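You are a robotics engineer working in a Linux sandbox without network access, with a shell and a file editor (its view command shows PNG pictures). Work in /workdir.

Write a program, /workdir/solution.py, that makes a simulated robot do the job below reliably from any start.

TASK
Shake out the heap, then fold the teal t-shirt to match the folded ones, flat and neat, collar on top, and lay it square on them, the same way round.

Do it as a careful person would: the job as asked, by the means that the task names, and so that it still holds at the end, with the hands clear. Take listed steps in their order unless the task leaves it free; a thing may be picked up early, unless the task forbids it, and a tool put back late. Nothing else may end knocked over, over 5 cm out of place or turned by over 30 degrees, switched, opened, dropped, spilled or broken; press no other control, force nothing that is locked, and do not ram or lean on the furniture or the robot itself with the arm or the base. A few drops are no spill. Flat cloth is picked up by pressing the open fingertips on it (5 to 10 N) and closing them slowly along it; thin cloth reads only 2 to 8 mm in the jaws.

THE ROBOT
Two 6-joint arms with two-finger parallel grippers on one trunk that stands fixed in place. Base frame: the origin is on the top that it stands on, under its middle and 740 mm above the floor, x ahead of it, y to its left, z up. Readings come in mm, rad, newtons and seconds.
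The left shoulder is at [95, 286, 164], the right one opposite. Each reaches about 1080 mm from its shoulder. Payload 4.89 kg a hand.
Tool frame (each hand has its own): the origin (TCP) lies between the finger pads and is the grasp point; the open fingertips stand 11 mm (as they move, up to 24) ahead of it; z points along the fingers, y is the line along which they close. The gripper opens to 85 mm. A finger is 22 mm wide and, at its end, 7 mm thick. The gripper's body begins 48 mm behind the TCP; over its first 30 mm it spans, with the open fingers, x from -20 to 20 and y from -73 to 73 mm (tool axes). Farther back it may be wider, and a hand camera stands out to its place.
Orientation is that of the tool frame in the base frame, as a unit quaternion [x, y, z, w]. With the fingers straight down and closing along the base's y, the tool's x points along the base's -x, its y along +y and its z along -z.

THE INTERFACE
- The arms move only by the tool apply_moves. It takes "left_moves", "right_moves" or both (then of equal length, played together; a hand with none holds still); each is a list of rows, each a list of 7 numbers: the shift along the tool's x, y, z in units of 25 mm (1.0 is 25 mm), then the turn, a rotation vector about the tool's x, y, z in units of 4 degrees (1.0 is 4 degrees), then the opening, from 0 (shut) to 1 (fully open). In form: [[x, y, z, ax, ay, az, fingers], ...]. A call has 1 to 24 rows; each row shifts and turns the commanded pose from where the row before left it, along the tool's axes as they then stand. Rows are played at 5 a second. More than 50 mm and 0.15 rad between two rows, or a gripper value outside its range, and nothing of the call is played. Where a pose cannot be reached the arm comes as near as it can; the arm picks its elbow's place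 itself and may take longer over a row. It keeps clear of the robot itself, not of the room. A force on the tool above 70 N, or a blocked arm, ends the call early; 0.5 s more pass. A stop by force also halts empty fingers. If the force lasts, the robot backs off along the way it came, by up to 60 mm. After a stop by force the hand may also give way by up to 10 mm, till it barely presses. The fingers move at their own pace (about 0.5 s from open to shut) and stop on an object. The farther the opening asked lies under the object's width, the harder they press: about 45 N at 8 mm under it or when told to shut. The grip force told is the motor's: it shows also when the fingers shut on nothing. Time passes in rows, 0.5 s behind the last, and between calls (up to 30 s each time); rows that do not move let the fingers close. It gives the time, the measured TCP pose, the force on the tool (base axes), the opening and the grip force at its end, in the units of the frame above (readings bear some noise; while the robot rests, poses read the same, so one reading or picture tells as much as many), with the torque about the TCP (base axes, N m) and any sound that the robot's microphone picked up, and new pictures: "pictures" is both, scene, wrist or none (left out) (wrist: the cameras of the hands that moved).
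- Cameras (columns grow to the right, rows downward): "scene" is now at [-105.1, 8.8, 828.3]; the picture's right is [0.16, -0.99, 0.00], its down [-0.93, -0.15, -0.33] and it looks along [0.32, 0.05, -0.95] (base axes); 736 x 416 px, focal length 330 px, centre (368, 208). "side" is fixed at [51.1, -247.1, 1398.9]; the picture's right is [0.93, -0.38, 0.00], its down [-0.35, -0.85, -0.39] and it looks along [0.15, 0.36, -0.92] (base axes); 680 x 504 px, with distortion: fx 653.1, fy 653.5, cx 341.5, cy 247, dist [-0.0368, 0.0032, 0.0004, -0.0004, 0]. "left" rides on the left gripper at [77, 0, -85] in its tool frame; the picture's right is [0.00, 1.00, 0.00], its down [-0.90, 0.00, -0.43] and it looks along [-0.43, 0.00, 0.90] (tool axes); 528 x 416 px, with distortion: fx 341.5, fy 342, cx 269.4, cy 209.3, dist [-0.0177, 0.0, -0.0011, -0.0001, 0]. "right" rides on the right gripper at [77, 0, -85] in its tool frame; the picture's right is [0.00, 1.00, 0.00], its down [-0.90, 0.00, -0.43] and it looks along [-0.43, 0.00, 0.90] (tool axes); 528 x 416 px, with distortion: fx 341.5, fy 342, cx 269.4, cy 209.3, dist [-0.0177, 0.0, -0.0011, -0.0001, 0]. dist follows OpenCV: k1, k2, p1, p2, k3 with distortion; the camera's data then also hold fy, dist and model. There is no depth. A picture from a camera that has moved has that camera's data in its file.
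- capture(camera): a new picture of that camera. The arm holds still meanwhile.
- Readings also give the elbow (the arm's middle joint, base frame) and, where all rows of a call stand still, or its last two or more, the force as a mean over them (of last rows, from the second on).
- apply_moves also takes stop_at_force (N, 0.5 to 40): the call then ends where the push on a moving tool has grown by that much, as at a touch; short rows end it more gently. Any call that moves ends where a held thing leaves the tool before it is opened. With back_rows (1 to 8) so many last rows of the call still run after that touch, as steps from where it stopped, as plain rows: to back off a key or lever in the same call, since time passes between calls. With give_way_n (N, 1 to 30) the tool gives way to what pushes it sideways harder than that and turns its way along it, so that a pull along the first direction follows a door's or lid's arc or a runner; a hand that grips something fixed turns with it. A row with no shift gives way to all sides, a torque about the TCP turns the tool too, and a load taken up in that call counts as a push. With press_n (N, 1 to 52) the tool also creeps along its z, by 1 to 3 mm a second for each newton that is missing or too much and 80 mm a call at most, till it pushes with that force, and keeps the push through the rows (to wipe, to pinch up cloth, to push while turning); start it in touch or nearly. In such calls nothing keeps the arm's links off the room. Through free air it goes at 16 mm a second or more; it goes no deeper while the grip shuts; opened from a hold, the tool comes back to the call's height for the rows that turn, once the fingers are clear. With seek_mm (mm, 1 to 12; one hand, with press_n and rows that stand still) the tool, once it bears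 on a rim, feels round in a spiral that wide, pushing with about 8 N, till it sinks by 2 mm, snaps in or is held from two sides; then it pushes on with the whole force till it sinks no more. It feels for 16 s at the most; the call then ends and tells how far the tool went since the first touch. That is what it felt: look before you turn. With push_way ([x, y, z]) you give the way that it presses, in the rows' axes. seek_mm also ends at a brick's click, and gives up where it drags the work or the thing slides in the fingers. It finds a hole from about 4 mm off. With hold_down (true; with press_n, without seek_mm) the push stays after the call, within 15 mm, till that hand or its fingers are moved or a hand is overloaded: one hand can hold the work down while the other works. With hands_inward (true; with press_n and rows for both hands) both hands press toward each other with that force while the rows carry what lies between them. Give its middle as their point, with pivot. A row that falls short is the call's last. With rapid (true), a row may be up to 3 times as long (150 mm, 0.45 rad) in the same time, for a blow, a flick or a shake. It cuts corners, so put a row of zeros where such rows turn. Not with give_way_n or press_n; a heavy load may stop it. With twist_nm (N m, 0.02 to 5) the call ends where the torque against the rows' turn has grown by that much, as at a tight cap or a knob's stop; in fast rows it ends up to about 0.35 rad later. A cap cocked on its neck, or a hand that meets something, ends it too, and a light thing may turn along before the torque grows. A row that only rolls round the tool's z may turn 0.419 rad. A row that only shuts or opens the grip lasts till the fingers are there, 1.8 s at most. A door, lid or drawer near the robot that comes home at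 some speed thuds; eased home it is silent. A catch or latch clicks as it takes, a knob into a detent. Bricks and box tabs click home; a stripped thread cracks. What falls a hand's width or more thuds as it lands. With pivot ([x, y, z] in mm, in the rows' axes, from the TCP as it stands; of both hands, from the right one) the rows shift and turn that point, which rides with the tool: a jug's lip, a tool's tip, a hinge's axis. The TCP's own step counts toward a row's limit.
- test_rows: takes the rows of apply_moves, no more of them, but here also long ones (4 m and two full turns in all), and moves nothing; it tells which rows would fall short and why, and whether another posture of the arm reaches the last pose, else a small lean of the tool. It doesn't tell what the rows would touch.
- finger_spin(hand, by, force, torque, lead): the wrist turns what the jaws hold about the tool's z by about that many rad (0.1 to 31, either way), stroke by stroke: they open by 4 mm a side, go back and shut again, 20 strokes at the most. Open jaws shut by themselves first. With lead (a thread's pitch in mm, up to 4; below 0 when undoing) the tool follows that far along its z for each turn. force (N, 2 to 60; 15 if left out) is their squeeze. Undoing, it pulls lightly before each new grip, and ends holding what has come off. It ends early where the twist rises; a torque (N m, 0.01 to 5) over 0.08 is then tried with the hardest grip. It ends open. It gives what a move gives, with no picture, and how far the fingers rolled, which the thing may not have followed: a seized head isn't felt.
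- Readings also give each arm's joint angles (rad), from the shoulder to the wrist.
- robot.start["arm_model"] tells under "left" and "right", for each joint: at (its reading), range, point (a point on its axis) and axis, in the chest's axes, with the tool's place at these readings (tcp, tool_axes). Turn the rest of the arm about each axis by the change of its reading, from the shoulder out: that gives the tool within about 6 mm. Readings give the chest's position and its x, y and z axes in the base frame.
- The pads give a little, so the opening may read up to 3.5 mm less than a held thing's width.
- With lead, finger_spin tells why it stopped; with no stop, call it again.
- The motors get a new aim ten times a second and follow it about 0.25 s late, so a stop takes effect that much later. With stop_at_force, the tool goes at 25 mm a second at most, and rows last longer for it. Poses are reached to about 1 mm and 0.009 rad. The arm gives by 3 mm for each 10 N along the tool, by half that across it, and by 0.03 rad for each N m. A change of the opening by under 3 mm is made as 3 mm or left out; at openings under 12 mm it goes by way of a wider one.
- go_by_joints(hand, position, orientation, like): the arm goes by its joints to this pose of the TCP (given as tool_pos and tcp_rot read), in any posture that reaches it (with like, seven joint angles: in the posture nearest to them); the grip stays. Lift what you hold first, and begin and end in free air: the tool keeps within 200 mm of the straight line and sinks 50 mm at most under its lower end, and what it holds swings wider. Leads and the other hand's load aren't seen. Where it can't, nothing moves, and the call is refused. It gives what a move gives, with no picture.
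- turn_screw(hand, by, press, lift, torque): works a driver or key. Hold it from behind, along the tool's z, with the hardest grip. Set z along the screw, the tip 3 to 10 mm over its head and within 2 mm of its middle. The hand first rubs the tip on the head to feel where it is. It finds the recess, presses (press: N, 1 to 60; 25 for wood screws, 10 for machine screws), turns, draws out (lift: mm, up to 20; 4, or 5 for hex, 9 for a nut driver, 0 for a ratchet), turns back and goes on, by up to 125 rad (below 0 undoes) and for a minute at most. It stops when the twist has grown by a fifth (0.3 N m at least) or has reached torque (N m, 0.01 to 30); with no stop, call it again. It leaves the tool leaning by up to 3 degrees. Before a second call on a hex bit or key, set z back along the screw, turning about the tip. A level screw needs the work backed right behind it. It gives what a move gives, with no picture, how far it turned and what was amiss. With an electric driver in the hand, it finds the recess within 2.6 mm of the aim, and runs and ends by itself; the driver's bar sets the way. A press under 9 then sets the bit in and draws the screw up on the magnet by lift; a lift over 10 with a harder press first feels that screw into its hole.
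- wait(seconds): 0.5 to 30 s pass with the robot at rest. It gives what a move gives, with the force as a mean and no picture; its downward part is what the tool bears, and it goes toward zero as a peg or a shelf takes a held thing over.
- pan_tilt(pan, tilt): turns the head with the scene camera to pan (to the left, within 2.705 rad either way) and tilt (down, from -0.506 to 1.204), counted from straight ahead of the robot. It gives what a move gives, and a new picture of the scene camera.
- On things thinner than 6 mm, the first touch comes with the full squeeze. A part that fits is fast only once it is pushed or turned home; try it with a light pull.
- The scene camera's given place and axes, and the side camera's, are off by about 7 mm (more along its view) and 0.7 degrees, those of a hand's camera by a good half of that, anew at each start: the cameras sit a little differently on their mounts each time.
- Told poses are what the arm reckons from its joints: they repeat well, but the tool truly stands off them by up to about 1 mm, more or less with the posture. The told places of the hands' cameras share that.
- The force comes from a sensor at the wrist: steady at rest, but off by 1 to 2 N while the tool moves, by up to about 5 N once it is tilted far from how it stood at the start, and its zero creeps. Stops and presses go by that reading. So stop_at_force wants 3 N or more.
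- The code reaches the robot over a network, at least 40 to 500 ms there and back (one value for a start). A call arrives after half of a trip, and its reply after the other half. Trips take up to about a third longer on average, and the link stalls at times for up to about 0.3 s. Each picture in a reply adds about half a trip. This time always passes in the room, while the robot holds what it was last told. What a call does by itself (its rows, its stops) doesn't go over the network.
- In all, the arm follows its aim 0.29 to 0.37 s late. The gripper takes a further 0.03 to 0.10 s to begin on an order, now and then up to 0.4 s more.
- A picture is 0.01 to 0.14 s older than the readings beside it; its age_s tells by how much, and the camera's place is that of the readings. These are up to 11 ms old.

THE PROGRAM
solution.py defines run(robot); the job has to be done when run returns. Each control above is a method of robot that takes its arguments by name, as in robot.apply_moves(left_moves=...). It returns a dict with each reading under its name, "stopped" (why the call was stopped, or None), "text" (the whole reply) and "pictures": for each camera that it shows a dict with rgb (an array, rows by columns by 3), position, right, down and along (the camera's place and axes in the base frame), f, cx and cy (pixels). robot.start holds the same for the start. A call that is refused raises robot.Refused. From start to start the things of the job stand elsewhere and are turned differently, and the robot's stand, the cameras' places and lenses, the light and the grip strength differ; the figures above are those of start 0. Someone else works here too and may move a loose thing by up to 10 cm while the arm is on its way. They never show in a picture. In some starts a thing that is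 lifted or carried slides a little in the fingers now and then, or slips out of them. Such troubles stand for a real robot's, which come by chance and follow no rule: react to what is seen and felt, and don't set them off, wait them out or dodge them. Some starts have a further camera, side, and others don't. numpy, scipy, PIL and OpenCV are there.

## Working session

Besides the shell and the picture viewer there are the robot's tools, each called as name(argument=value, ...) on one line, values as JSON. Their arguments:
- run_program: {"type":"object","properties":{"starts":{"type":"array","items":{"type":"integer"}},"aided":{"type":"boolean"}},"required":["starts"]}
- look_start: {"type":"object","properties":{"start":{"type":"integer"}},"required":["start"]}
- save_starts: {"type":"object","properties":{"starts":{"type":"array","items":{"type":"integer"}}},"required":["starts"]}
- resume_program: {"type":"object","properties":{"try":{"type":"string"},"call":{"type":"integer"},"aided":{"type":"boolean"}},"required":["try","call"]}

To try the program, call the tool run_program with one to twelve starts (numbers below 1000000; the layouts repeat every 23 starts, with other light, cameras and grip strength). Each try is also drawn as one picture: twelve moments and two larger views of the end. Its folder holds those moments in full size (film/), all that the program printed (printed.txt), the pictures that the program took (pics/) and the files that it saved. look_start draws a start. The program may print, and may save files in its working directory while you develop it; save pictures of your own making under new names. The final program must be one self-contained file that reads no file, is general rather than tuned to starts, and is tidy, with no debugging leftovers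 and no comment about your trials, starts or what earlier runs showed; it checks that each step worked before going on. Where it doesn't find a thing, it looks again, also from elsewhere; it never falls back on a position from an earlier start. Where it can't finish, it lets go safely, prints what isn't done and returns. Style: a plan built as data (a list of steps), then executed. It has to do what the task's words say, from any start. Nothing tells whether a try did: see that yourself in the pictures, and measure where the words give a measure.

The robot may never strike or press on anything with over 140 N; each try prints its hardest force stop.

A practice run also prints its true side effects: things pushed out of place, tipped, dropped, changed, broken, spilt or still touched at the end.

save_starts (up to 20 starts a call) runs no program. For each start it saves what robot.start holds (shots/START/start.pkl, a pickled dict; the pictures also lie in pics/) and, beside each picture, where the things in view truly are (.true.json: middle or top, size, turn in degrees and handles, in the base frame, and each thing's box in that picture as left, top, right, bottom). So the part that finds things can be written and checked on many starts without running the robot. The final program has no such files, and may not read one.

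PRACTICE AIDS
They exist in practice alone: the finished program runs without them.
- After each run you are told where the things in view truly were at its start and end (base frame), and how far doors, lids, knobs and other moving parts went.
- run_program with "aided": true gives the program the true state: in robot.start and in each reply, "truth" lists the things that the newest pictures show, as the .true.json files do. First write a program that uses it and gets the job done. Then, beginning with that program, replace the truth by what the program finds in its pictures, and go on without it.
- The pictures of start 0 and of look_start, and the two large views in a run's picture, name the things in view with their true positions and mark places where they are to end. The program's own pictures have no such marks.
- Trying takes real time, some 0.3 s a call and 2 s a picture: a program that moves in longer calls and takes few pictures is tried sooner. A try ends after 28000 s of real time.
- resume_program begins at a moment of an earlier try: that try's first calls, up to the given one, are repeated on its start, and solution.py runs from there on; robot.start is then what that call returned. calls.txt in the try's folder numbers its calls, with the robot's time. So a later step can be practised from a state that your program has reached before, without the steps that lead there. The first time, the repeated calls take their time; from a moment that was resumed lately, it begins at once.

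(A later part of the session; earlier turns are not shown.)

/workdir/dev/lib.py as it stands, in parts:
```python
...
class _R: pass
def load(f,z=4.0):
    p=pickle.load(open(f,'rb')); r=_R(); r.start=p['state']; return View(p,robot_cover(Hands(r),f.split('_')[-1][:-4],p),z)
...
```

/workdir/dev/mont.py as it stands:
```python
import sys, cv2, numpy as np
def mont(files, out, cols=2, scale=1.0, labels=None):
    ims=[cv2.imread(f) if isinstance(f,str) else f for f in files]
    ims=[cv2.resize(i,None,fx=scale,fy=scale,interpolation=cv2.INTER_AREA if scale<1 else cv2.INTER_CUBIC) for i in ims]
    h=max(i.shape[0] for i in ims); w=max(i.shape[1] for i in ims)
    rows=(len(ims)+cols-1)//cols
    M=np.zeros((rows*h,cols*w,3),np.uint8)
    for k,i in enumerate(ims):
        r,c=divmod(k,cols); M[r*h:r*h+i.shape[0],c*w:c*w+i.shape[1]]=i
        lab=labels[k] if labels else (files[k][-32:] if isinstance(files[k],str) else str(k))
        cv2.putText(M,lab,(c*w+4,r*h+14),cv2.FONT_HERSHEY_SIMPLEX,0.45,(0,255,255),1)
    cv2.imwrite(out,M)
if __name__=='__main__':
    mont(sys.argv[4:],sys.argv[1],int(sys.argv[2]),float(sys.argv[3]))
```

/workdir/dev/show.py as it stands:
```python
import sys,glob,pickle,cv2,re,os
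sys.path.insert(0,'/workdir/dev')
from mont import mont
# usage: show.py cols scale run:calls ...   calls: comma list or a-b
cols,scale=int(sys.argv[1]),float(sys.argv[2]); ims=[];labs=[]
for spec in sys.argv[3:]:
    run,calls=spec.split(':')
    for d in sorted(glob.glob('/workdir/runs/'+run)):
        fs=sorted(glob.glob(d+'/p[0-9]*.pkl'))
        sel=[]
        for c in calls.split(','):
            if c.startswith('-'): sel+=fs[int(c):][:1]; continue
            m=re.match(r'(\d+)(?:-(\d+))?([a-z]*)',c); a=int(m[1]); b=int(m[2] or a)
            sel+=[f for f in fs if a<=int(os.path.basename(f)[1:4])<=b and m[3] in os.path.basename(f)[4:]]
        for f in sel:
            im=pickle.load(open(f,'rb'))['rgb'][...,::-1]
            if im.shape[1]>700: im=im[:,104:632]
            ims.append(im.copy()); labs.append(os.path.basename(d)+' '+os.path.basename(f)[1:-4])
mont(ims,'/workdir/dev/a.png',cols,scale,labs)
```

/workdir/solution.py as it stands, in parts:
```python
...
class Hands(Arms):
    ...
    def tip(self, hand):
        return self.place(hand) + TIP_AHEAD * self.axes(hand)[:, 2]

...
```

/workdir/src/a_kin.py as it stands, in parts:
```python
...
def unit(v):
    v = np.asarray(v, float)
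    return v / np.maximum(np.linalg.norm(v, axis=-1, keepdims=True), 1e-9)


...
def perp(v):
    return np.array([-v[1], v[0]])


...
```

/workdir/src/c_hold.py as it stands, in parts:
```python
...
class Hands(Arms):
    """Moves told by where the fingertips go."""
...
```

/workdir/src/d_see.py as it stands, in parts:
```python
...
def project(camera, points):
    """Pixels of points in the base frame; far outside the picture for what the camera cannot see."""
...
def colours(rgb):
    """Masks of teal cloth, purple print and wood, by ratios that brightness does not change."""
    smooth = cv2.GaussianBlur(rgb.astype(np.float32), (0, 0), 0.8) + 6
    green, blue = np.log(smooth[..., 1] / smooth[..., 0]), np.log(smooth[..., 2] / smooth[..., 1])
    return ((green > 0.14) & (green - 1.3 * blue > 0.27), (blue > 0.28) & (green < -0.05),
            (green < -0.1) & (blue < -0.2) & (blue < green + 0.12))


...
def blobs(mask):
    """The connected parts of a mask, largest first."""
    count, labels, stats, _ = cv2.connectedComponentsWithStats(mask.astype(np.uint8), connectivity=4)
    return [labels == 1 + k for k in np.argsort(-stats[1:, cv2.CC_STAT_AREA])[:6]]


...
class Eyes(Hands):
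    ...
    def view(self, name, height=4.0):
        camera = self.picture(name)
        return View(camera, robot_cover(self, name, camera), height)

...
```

View /workdir/dev/a.png

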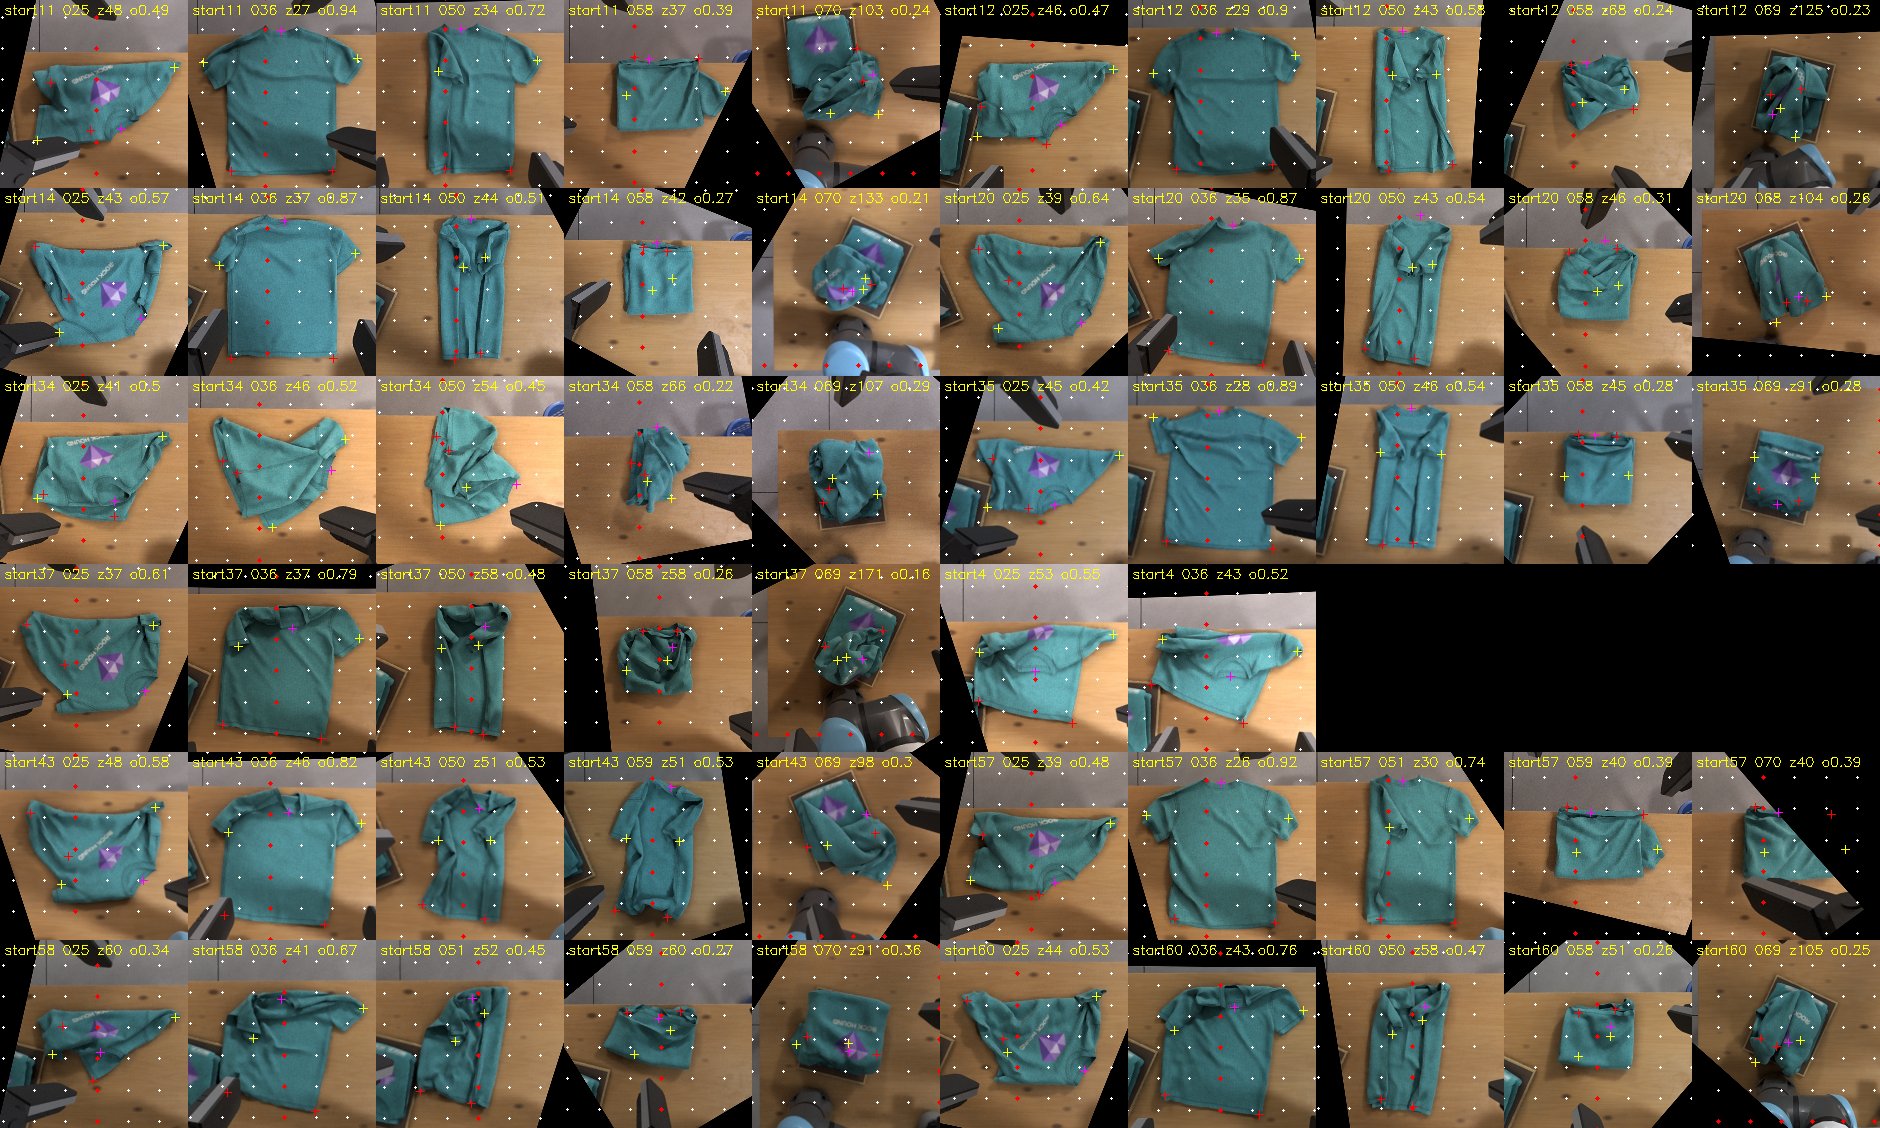

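```bash
cd /workdir; OMP_NUM_THREADS=1 python3 dev/wshow.py 4 1.2 280 1,2,3,4 '012_start35' '012_start14'; ls runs/012_start35 runs/012_start35/film; tail -32 runs/012_start35/log.txt | cut -c1-220
```

```text
runs/012_start35:
calls.txt
film
film.png
log.txt
p005_scene.pkl
p007_scene.pkl
p014_scene.pkl
p016_scene.pkl
p025_right.pkl
p036_right.pkl
p050_right.pkl
p058_left.pkl
p064_scene.pkl
p069_left.pkl
pics
printed.txt
solution.py

runs/012_start35/film:
00_0s.png
01_10s.png
02_32s.png
03_39s.png
04_51s.png
05_69s.png
06_81s.png
07_104s.png
08_118s.png
09_133s.png
10_158s.png
11_170s.png
#49 t=121.0 real=942 cpu=2.2 apply_moves  travel<look<look | l [501, 469, 300] F[0.2, -0.1, 0.2] w84.8 | r [349, -118, 536] F[1.0, -0.2, -0.7] w85.1
#50 t=121.0 real=943 cpu=2.2 capture right view<look<look
     truth [[185.0, -53.0, 21.0], [182.0, 47.0, 16.0], [477.0, 54.0, 25.0], [471.0, -142.0, 30.0]] neck [619.0, -47.0, 2.0] open 0.54 top 46.0
area 92648.0
hem [-224.3, 91.0] 220.95
hem [-218.8, -68.7] 220.95
cost 0.05 ['left', 'right']
#51 t=125.1 real=947 cpu=2.4 apply_moves  travel<take<half_fold | l [194, 67, 79] F[0.5, -0.6, -0.1] w41.9 | r [184, -94, 78] F[0.1, -0.1, 0.3] w41.9
#52 t=126.7 real=951 cpu=2.4 apply_moves  go<take<half_fold | l [192, 67, 28] F[0.0, -0.3, 1.3] w41.9 | r [184, -92, 28] F[0.4, -0.1, 0.9] w41.9
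#53 t=128.8 real=970 cpu=2.4 apply_moves  take<half_fold<fold_all | l [193, 67, 28] F[0.4, 0.4, 6.5] w4.0 | r [184, -92, 28] F[1.1, 1.0, 5.5] w4.0
#54 t=133.3 real=1011 cpu=2.4 apply_moves  go<half_fold<fold_all | l [601, 31, 41] F[-0.3, -0.1, 1.4] w4.0 | r [586, -132, 40] F[-0.9, 0.2, 2.3] w4.5
#55 t=135.1 real=1028 cpu=2.4 apply_moves  go<letgo<half_fold | l [626, 27, 43] F[0.4, -0.1, 0.0] w33.9 | r [611, -132, 43] F[-0.2, 0.1, 0.0] w34.4
#56 t=136.6 real=1039 cpu=2.4 apply_moves  go<letgo<half_fold | l [626, 27, 115] F[1.0, -0.1, 0.4] w33.9 | r [611, -132, 114] F[0.2, 0.1, 0.0] w34.4
#57 t=139.0 real=1046 cpu=2.5 apply_moves  travel<look<look | l [520, -76, 442] F[0.4, -0.5, -0.5] w85.1 | r [500, -471, 299] F[0.6, 0.2, -0.1] w85.1
#58 t=139.0 real=1047 cpu=2.5 capture left view<look<look
     truth [[617.0, -109.0, 8.0], [625.0, 12.0, 19.0], [489.0, 56.0, 25.0], [493.0, -149.0, 21.0]] neck [622.0, -44.0, 2.0] open 0.28 top 45.0
area 46456.0
cost 0.76 ['left', 'right']
#59 t=143.0 real=1050 cpu=2.7 apply_moves  travel<take<transfer | l [426, 40, 94] F[1.3, -0.2, 0.0] w60.5 | r [420, -120, 94] F[0.3, 0.1, -0.1] w60.5
#60 t=144.6 real=1054 cpu=2.7 apply_moves  go<take<transfer | l [425, 41, 44] F[0.2, 0.2, 0.6] w60.5 | r [420, -120, 44] F[-0.2, 0.1, 0.2] w60.5
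#61 t=147.9 real=1086 cpu=2.7 apply_moves  take<transfer<fold_all | l [426, 41, 37] F[0.5, 0.3, 6.1] w8.0 | r [420, -119, 36] F[0.7, 0.1, 5.7] w7.7
#62 t=151.7 real=1120 cpu=2.8 apply_moves  go<transfer<fold_all | l [461, 119, 357] F[0.5, -0.6, 0.0] w8.0 | r [448, -41, 358] F[-0.3, 0.2, -0.8] w7.2
#63 t=156.0 real=1160 cpu=2.8 apply_moves  go<transfer<fold_all | l [197, 435, 350] F[1.7, -0.9, -0.6] w8.0 | r [158, 274, 350] F[5.7, 0.8, 1.8] w8.0
#64 t=157.6 real=1179 cpu=2.8 pan_tilt  corners<transfer<fold_all
     truth [[269.0, 271.0, 178.0], [280.0, 381.0, 166.0], [229.0, 437.0, 271.0], [199.0, 238.0, 264.0]] neck [267.0, 344.0, 120.0] open 0.15 top 350.0
#65 t=162.3 real=1225 cpu=2.8 apply_moves  go<transfer<fold_all | l [440, 370, 90] F[-1.9, 0.0, 4.5] w8.0 | r [402, 213, 90] F[-2.2, 0.6, 4.9] w7.7
#66 t=164.1 real=1239 cpu=2.9 apply_moves  go<letgo<transfer | l [465, 366, 90] F[0.4, 0.0, -0.2] w50.9 | r [428, 210, 88] F[-0.6, 0.2, -0.1] w50.9
#67 t=165.8 real=1250 cpu=2.9 apply_moves  go<letgo<transfer | l [464, 366, 160] F[0.9, -0.5, -0.5] w50.9 | r [429, 210, 160] F[-0.5, 0.0, -0.3] w50.9
#68 t=168.8 real=1253 cpu=2.9 apply_moves  travel<look<look | l [336, 267, 520] F[0.6, -0.6, -1.1] w85.1 | r [501, -470, 301] F[0.0, 0.1, 0.1] w84.8
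#69 t=168.8 real=1254 cpu=2.9 capture left view<look<look
     truth [[239.0, 260.0, 57.0], [278.0, 384.0, 57.0], [382.0, 401.0, 62.0], [317.0, 206.0, 56.0]] neck [232.0, 326.0, 54.0] open 0.28 top 91.0
area 48560.0
```

View /workdir/dev/a.png

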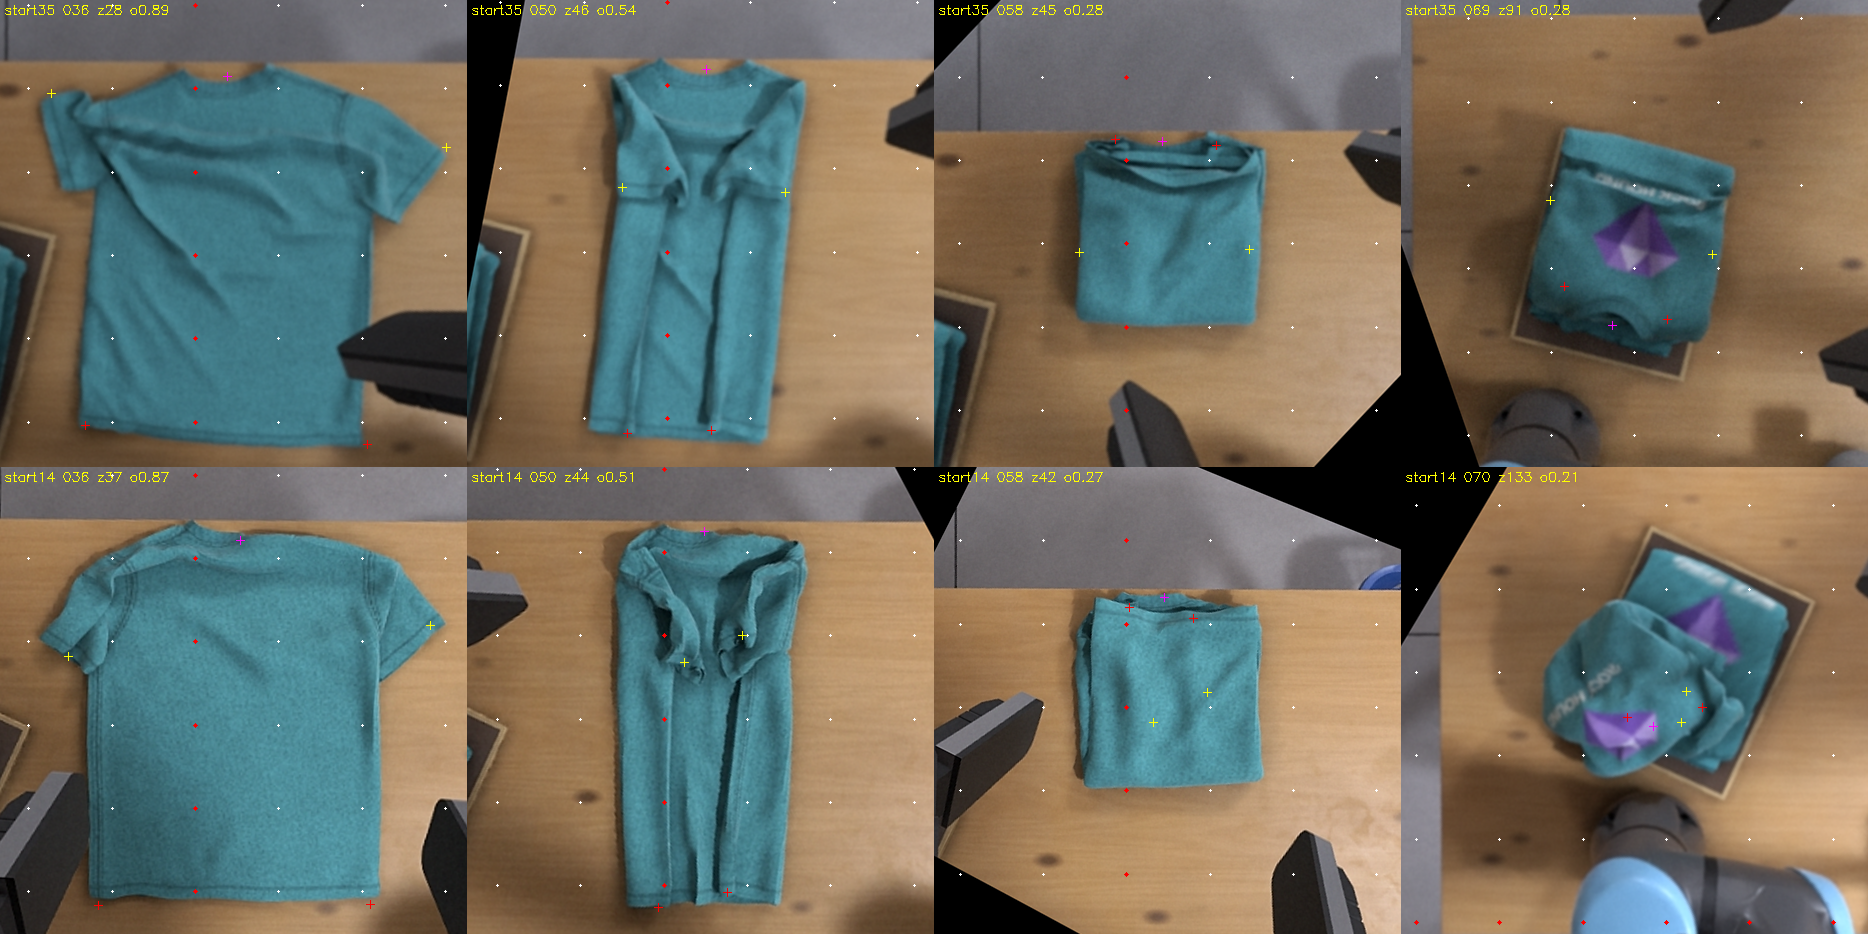

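```bash
cd /workdir; OMP_NUM_THREADS=1 python3 dev/wshow.py 9 3 310 0,1,2 '009_*' '008_*'; cat dev/e10.py; sed -n 1,40p dev/e6.py
```

```text
def run(robot):
    A = Eyes(robot)
    A.travel(ASIDE)
    v = A.head_view((300, 0, 0), 0.0)
    table = find_table(v); G = find_pile(v.level(45)); T = true_pile()
    if G is None: print("no pile"); G = T
    w = A.look(G(rim(PILE_HALF + 30, 60)), 45.0); H = measure_pile(w, G)
    print(np.round(T.local(G.origin)), round(np.degrees(wrap(G.angle - T.angle))), np.round(T.local(H.origin)), round(np.degrees(wrap(H.angle - T.angle)), 1))
def run(robot):
    k = [11, 12, 14, 18, 4, 20, 34, 35, 37, 41, 27, 43].index(START)
    arc = [115, 150, 175][k % 3]; shk = [0, 1, 2, 2][k // 3]; rel = k % 2; log("variant", arc, shk, rel)
    A = Hands(robot); C = np.array([350., -60.])
    to_diagonal(A, "left", C, 520)
    v, m = look(A, (360, -60)); L = outline(m); N = np.array(truth(A.now)["neck"][:2]); i = np.argmin(norm(L - N)); n = len(L)
    S = []
    for sg in (1, -1):
        j = i + sg * int(arc / CELL); t = unit(L[(j + 8) % n] - L[(j - 8) % n]); S.append((L[j % n] + 8 * perp(t), bearing(t)))
    S.sort(key=lambda s: -s[0][1]); log("spots", S)
    pinch(A, dict(zip(HANDS, S)), w=42)
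    sep = A.tip("left") - A.tip("right"); turn = np.pi / 2 - bearing(sep); yaws = {h: A.yaw(h) + turn for h in HANDS}; half = norm(sep) / 2
    yaws = {h: np.pi / 2 * np.sign(np.sin(yaws[h])) for h in HANDS}
    A.carry({h: [(A.tip(h) + 150 * UP, A.yaw(h), inl(h, .1)), (at((330, -60 + (half - 15) * SIDE[h]), 500), yaws[h], inl(h, .3))] for h in HANDS}, speed=350)
    if shk: shake(A, shk)
    A.shift({h: [0, 40 * SIDE[h], 0] for h in HANDS}, stop_at_force=3, speed=40); log("span", 2 * half, norm(A.tip("left") - A.tip("right")))
    corners(A, 0.75)
    if rel == 0:
        lay(A, 150, 570, 440, yaws); release(A)
    else:
        lay(A, 150, 555, 440, yaws, 0.0, 5)
        A.shift({h: [22, 0, 0] for h in HANDS}, opening={h: 0.5 for h in HANDS}, speed=60); A.shift({h: 100 * UP for h in HANDS})
    look(A, (360, -60), 560)
```

View /workdir/dev/a.png

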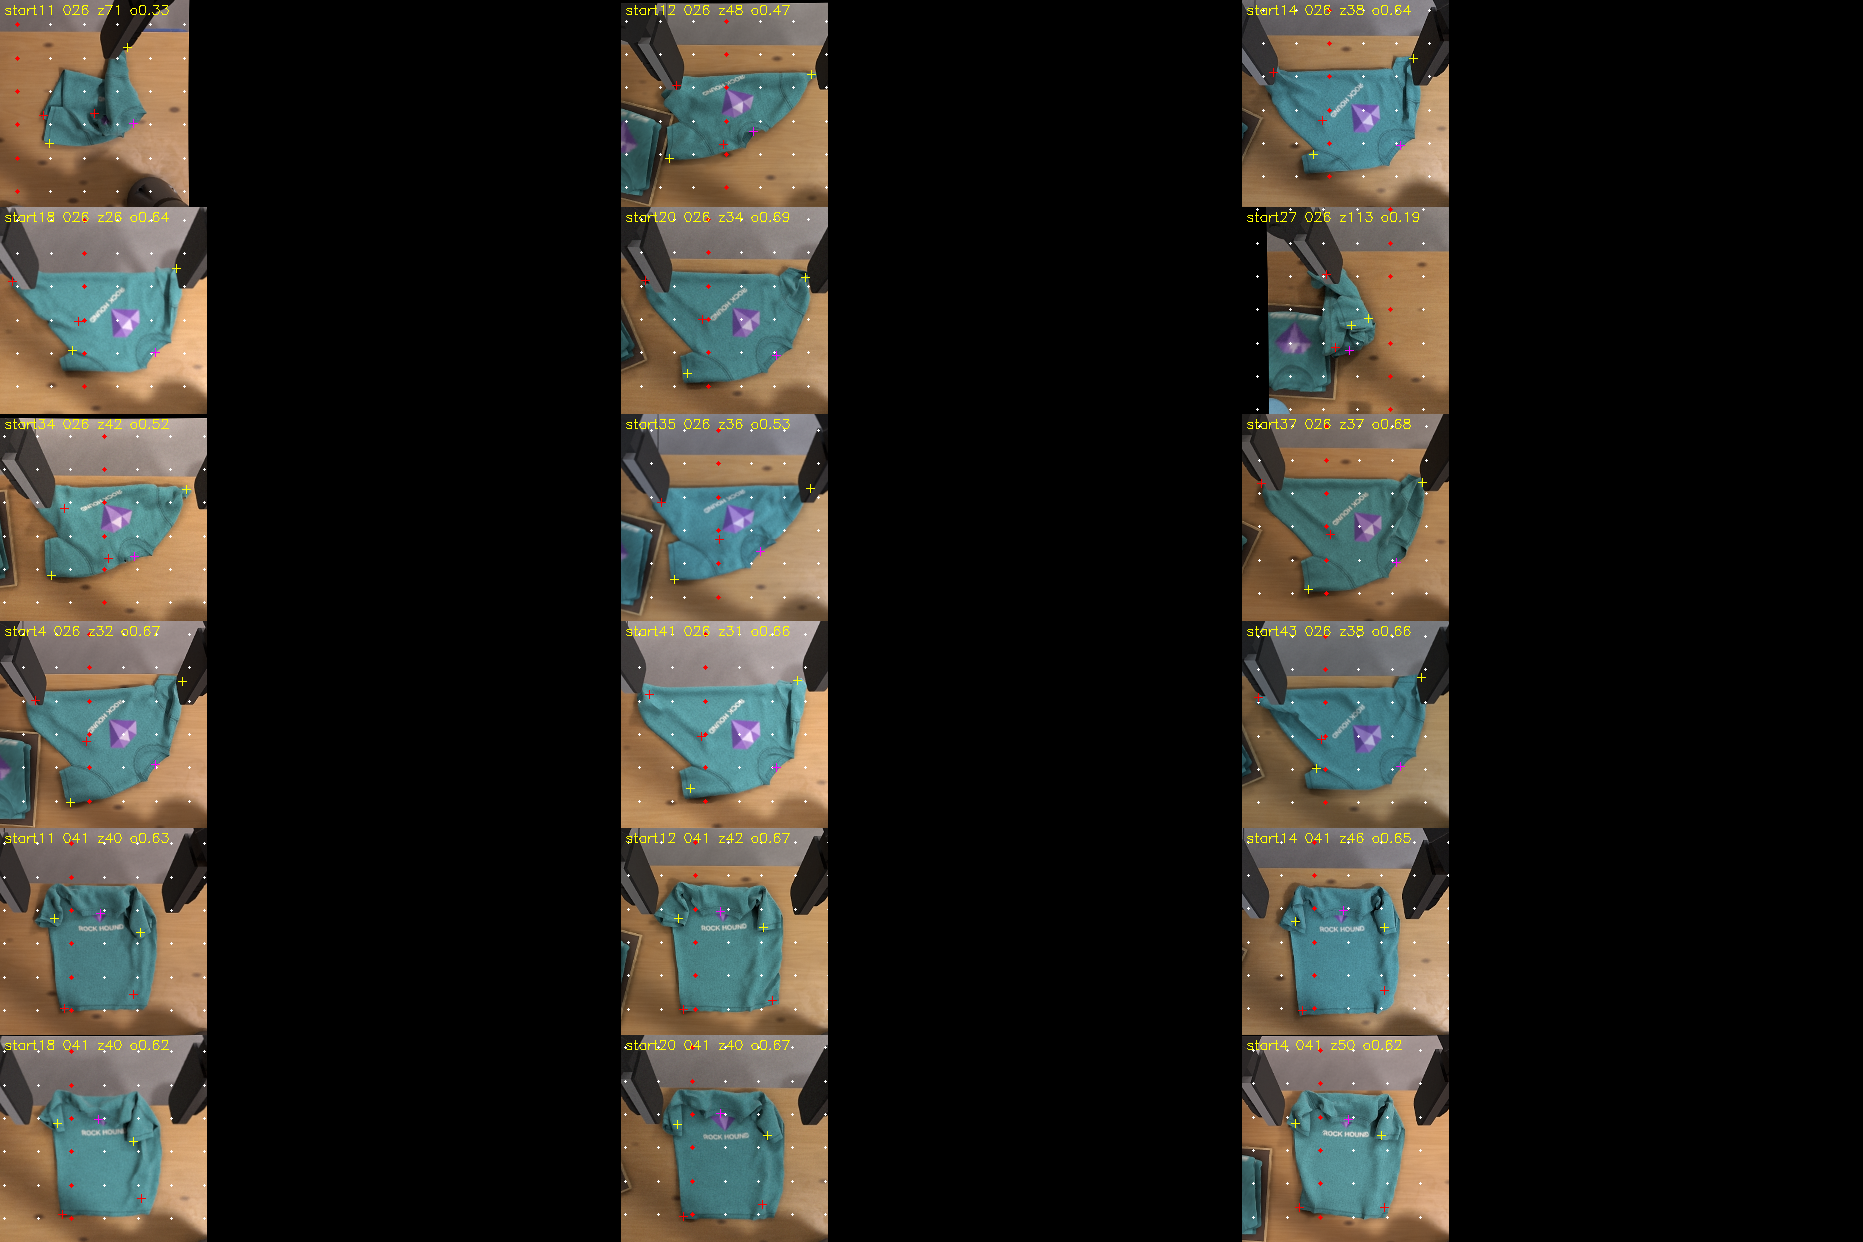

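```bash
cd /workdir; cat > dev/t8.py <<'E'
exec(open('/workdir/dev/lib.py').read())
import os
def hang_tip(view, tip, hidden):
    cam=view.camera; teal=colours(cam['rgb'])[0]&(view.cover==0)
    eye=view.eye; toward=unit(tip[:2]-eye[:2])
    zs=np.arange(tip[2]-150,-20,-4.); side=np.arange(-140,141,3.)
    P=np.dstack([tip[0]+0*zs[:,None]+side*perp(toward)[0],tip[1]+0*zs[:,None]+side*perp(toward)[1],zs[:,None]+0*side])
    px_=project(cam,P).astype(np.float32)
    m=cv2.remap(teal.astype(np.uint8),px_,None,cv2.INTER_NEAREST)
    m=cv2.morphologyEx(m,cv2.MORPH_OPEN,np.ones((3,3),np.uint8))
    b=blobs(m>0)[0]
    return zs[np.nonzero(b.any(1))[0].max()]
for d in sorted(glob.glob('/workdir/runs/012_*'))+sorted(glob.glob('/workdir/runs/009_*')):
    s=os.path.basename(d)
    for k,h in ((5,'left'),(14,'right')):
        f=f'{d}/p{k:03d}_scene.pkl'
        if not os.path.exists(f): continue
        v=load(f); st=v.camera['state']; r=_R(); r.start=st; H=Hands(r); tip=H.tip(h)
        T=st['truth']; t=[t for t in (T if isinstance(T,list) else T['things']) if t['name']=='teal t-shirt'][0]
        P=np.array(t['own_corners'])
        s+=f" | z {P[:,2].astype(int).tolist()} est {hang_tip(v,tip,None):.0f} off {(P[np.argmin(P[:,2]),:2]-tip[:2]).astype(int).tolist()}"
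    print(s)
E
OMP_NUM_THREADS=1 python3 dev/t8.py; python3 dev/show.py 6 0.6 '012_start1[124]:5,7,14,16' '012_start20:5,7,14,16' '012_start3[47]:5,7,14,16'
```

```text
012_start11 | z [400, 470, 252, 197] est 51 off [-59, -34] | z [265, 99, 124, 587] est -16 off [80, 41]
012_start12 | z [429, 494, 251, 217] est 71 off [-69, -60] | z [270, 110, 132, 586] est -1 off [68, 13]
012_start14 | z [398, 470, 239, 179] est -8 off [-79, 22] | z [266, 88, 110, 588] est 44 off [12, 95]
012_start20 | z [402, 480, 249, 190] est 35 off [-84, -5] | z [288, 111, 117, 583] est 56 off [9, 73]
012_start34 | z [409, 473, 251, 208] est 84 off [-73, -32] | z [291, 120, 130, 587] est 135 off [88, -27]
012_start35 | z [412, 477, 261, 209] est 32 off [-49, -50] | z [230, 64, 102, 587] est 47 off [64, -7]
012_start37 | z [394, 470, 241, 192] est 39 off [-87, -16] | z [290, 117, 135, 590] est 103 off [-11, 77]
012_start4 | z [413, 478, 245, 191] est 43 off [-76, -6] | z [273, 109, 136, 597] est 104 off [50, -16]
012_start43 | z [389, 466, 247, 194] est 36 off [-90, -15] | z [289, 113, 132, 585] est 56 off [-6, 84]
012_start57 | z [401, 474, 243, 193] est 95 off [-59, -28] | z [291, 121, 147, 589] est 56 off [66, 17]
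012_start58 | z [423, 490, 249, 215] est 104 off [-65, -58] | z [270, 107, 129, 587] est 8 off [76, 5]
012_start60 | z [405, 475, 243, 191] est 27 off [-80, -7] | z [270, 89, 114, 586] est 0 off [-32, 53]
009_start11 | z [403, 469, 248, 208] est 63 off [-64, -42] | z [239, 70, 110, 586] est 23 off [54, -14]
009_start12 | z [421, 487, 254, 216] est 60 off [-64, -54] | z [263, 105, 126, 588] est 13 off [94, 10]
009_start14 | z [396, 470, 242, 180] est 8 off [-74, 20] | z [276, 109, 120, 591] est -0 off [2, 81]
009_start18 | z [391, 457, 240, 195] est -5 off [-90, -1] | z [280, 104, 125, 592] est -17 off [-51, 52]
009_start20 | z [393, 479, 246, 189] est 7 off [-89, 15] | z [275, 101, 106, 585] est 40 off [9, 93]
009_start27 | z [410, 452, 240, 228] est -4 off [-76, -72] | z [242, 73, 111, 592] est -8 off [50, 10]
009_start34 | z [405, 472, 250, 208] est 71 off [-65, -40] | z [289, 126, 141, 590] est 112 off [102, 7]
009_start35 | z [428, 479, 255, 218] est 56 off [-55, -79] | z [266, 103, 124, 586] est 35 off [100, 33]
009_start37 | z [410, 482, 246, 192] est 40 off [-82, 3] | z [295, 121, 118, 581] est 108 off [13, 13]
009_start4 | z [413, 477, 244, 191] est 44 off [-75, 1] | z [291, 128, 125, 584] est 56 off [-22, 16]
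009_start41 | z [405, 455, 231, 189] est 7 off [-79, 43] | z [293, 114, 124, 585] est 128 off [63, 82]
009_start43 | z [398, 452, 224, 198] est -20 off [-108, 9] | z [280, 100, 120, 589] est 71 off [-15, 86]
```

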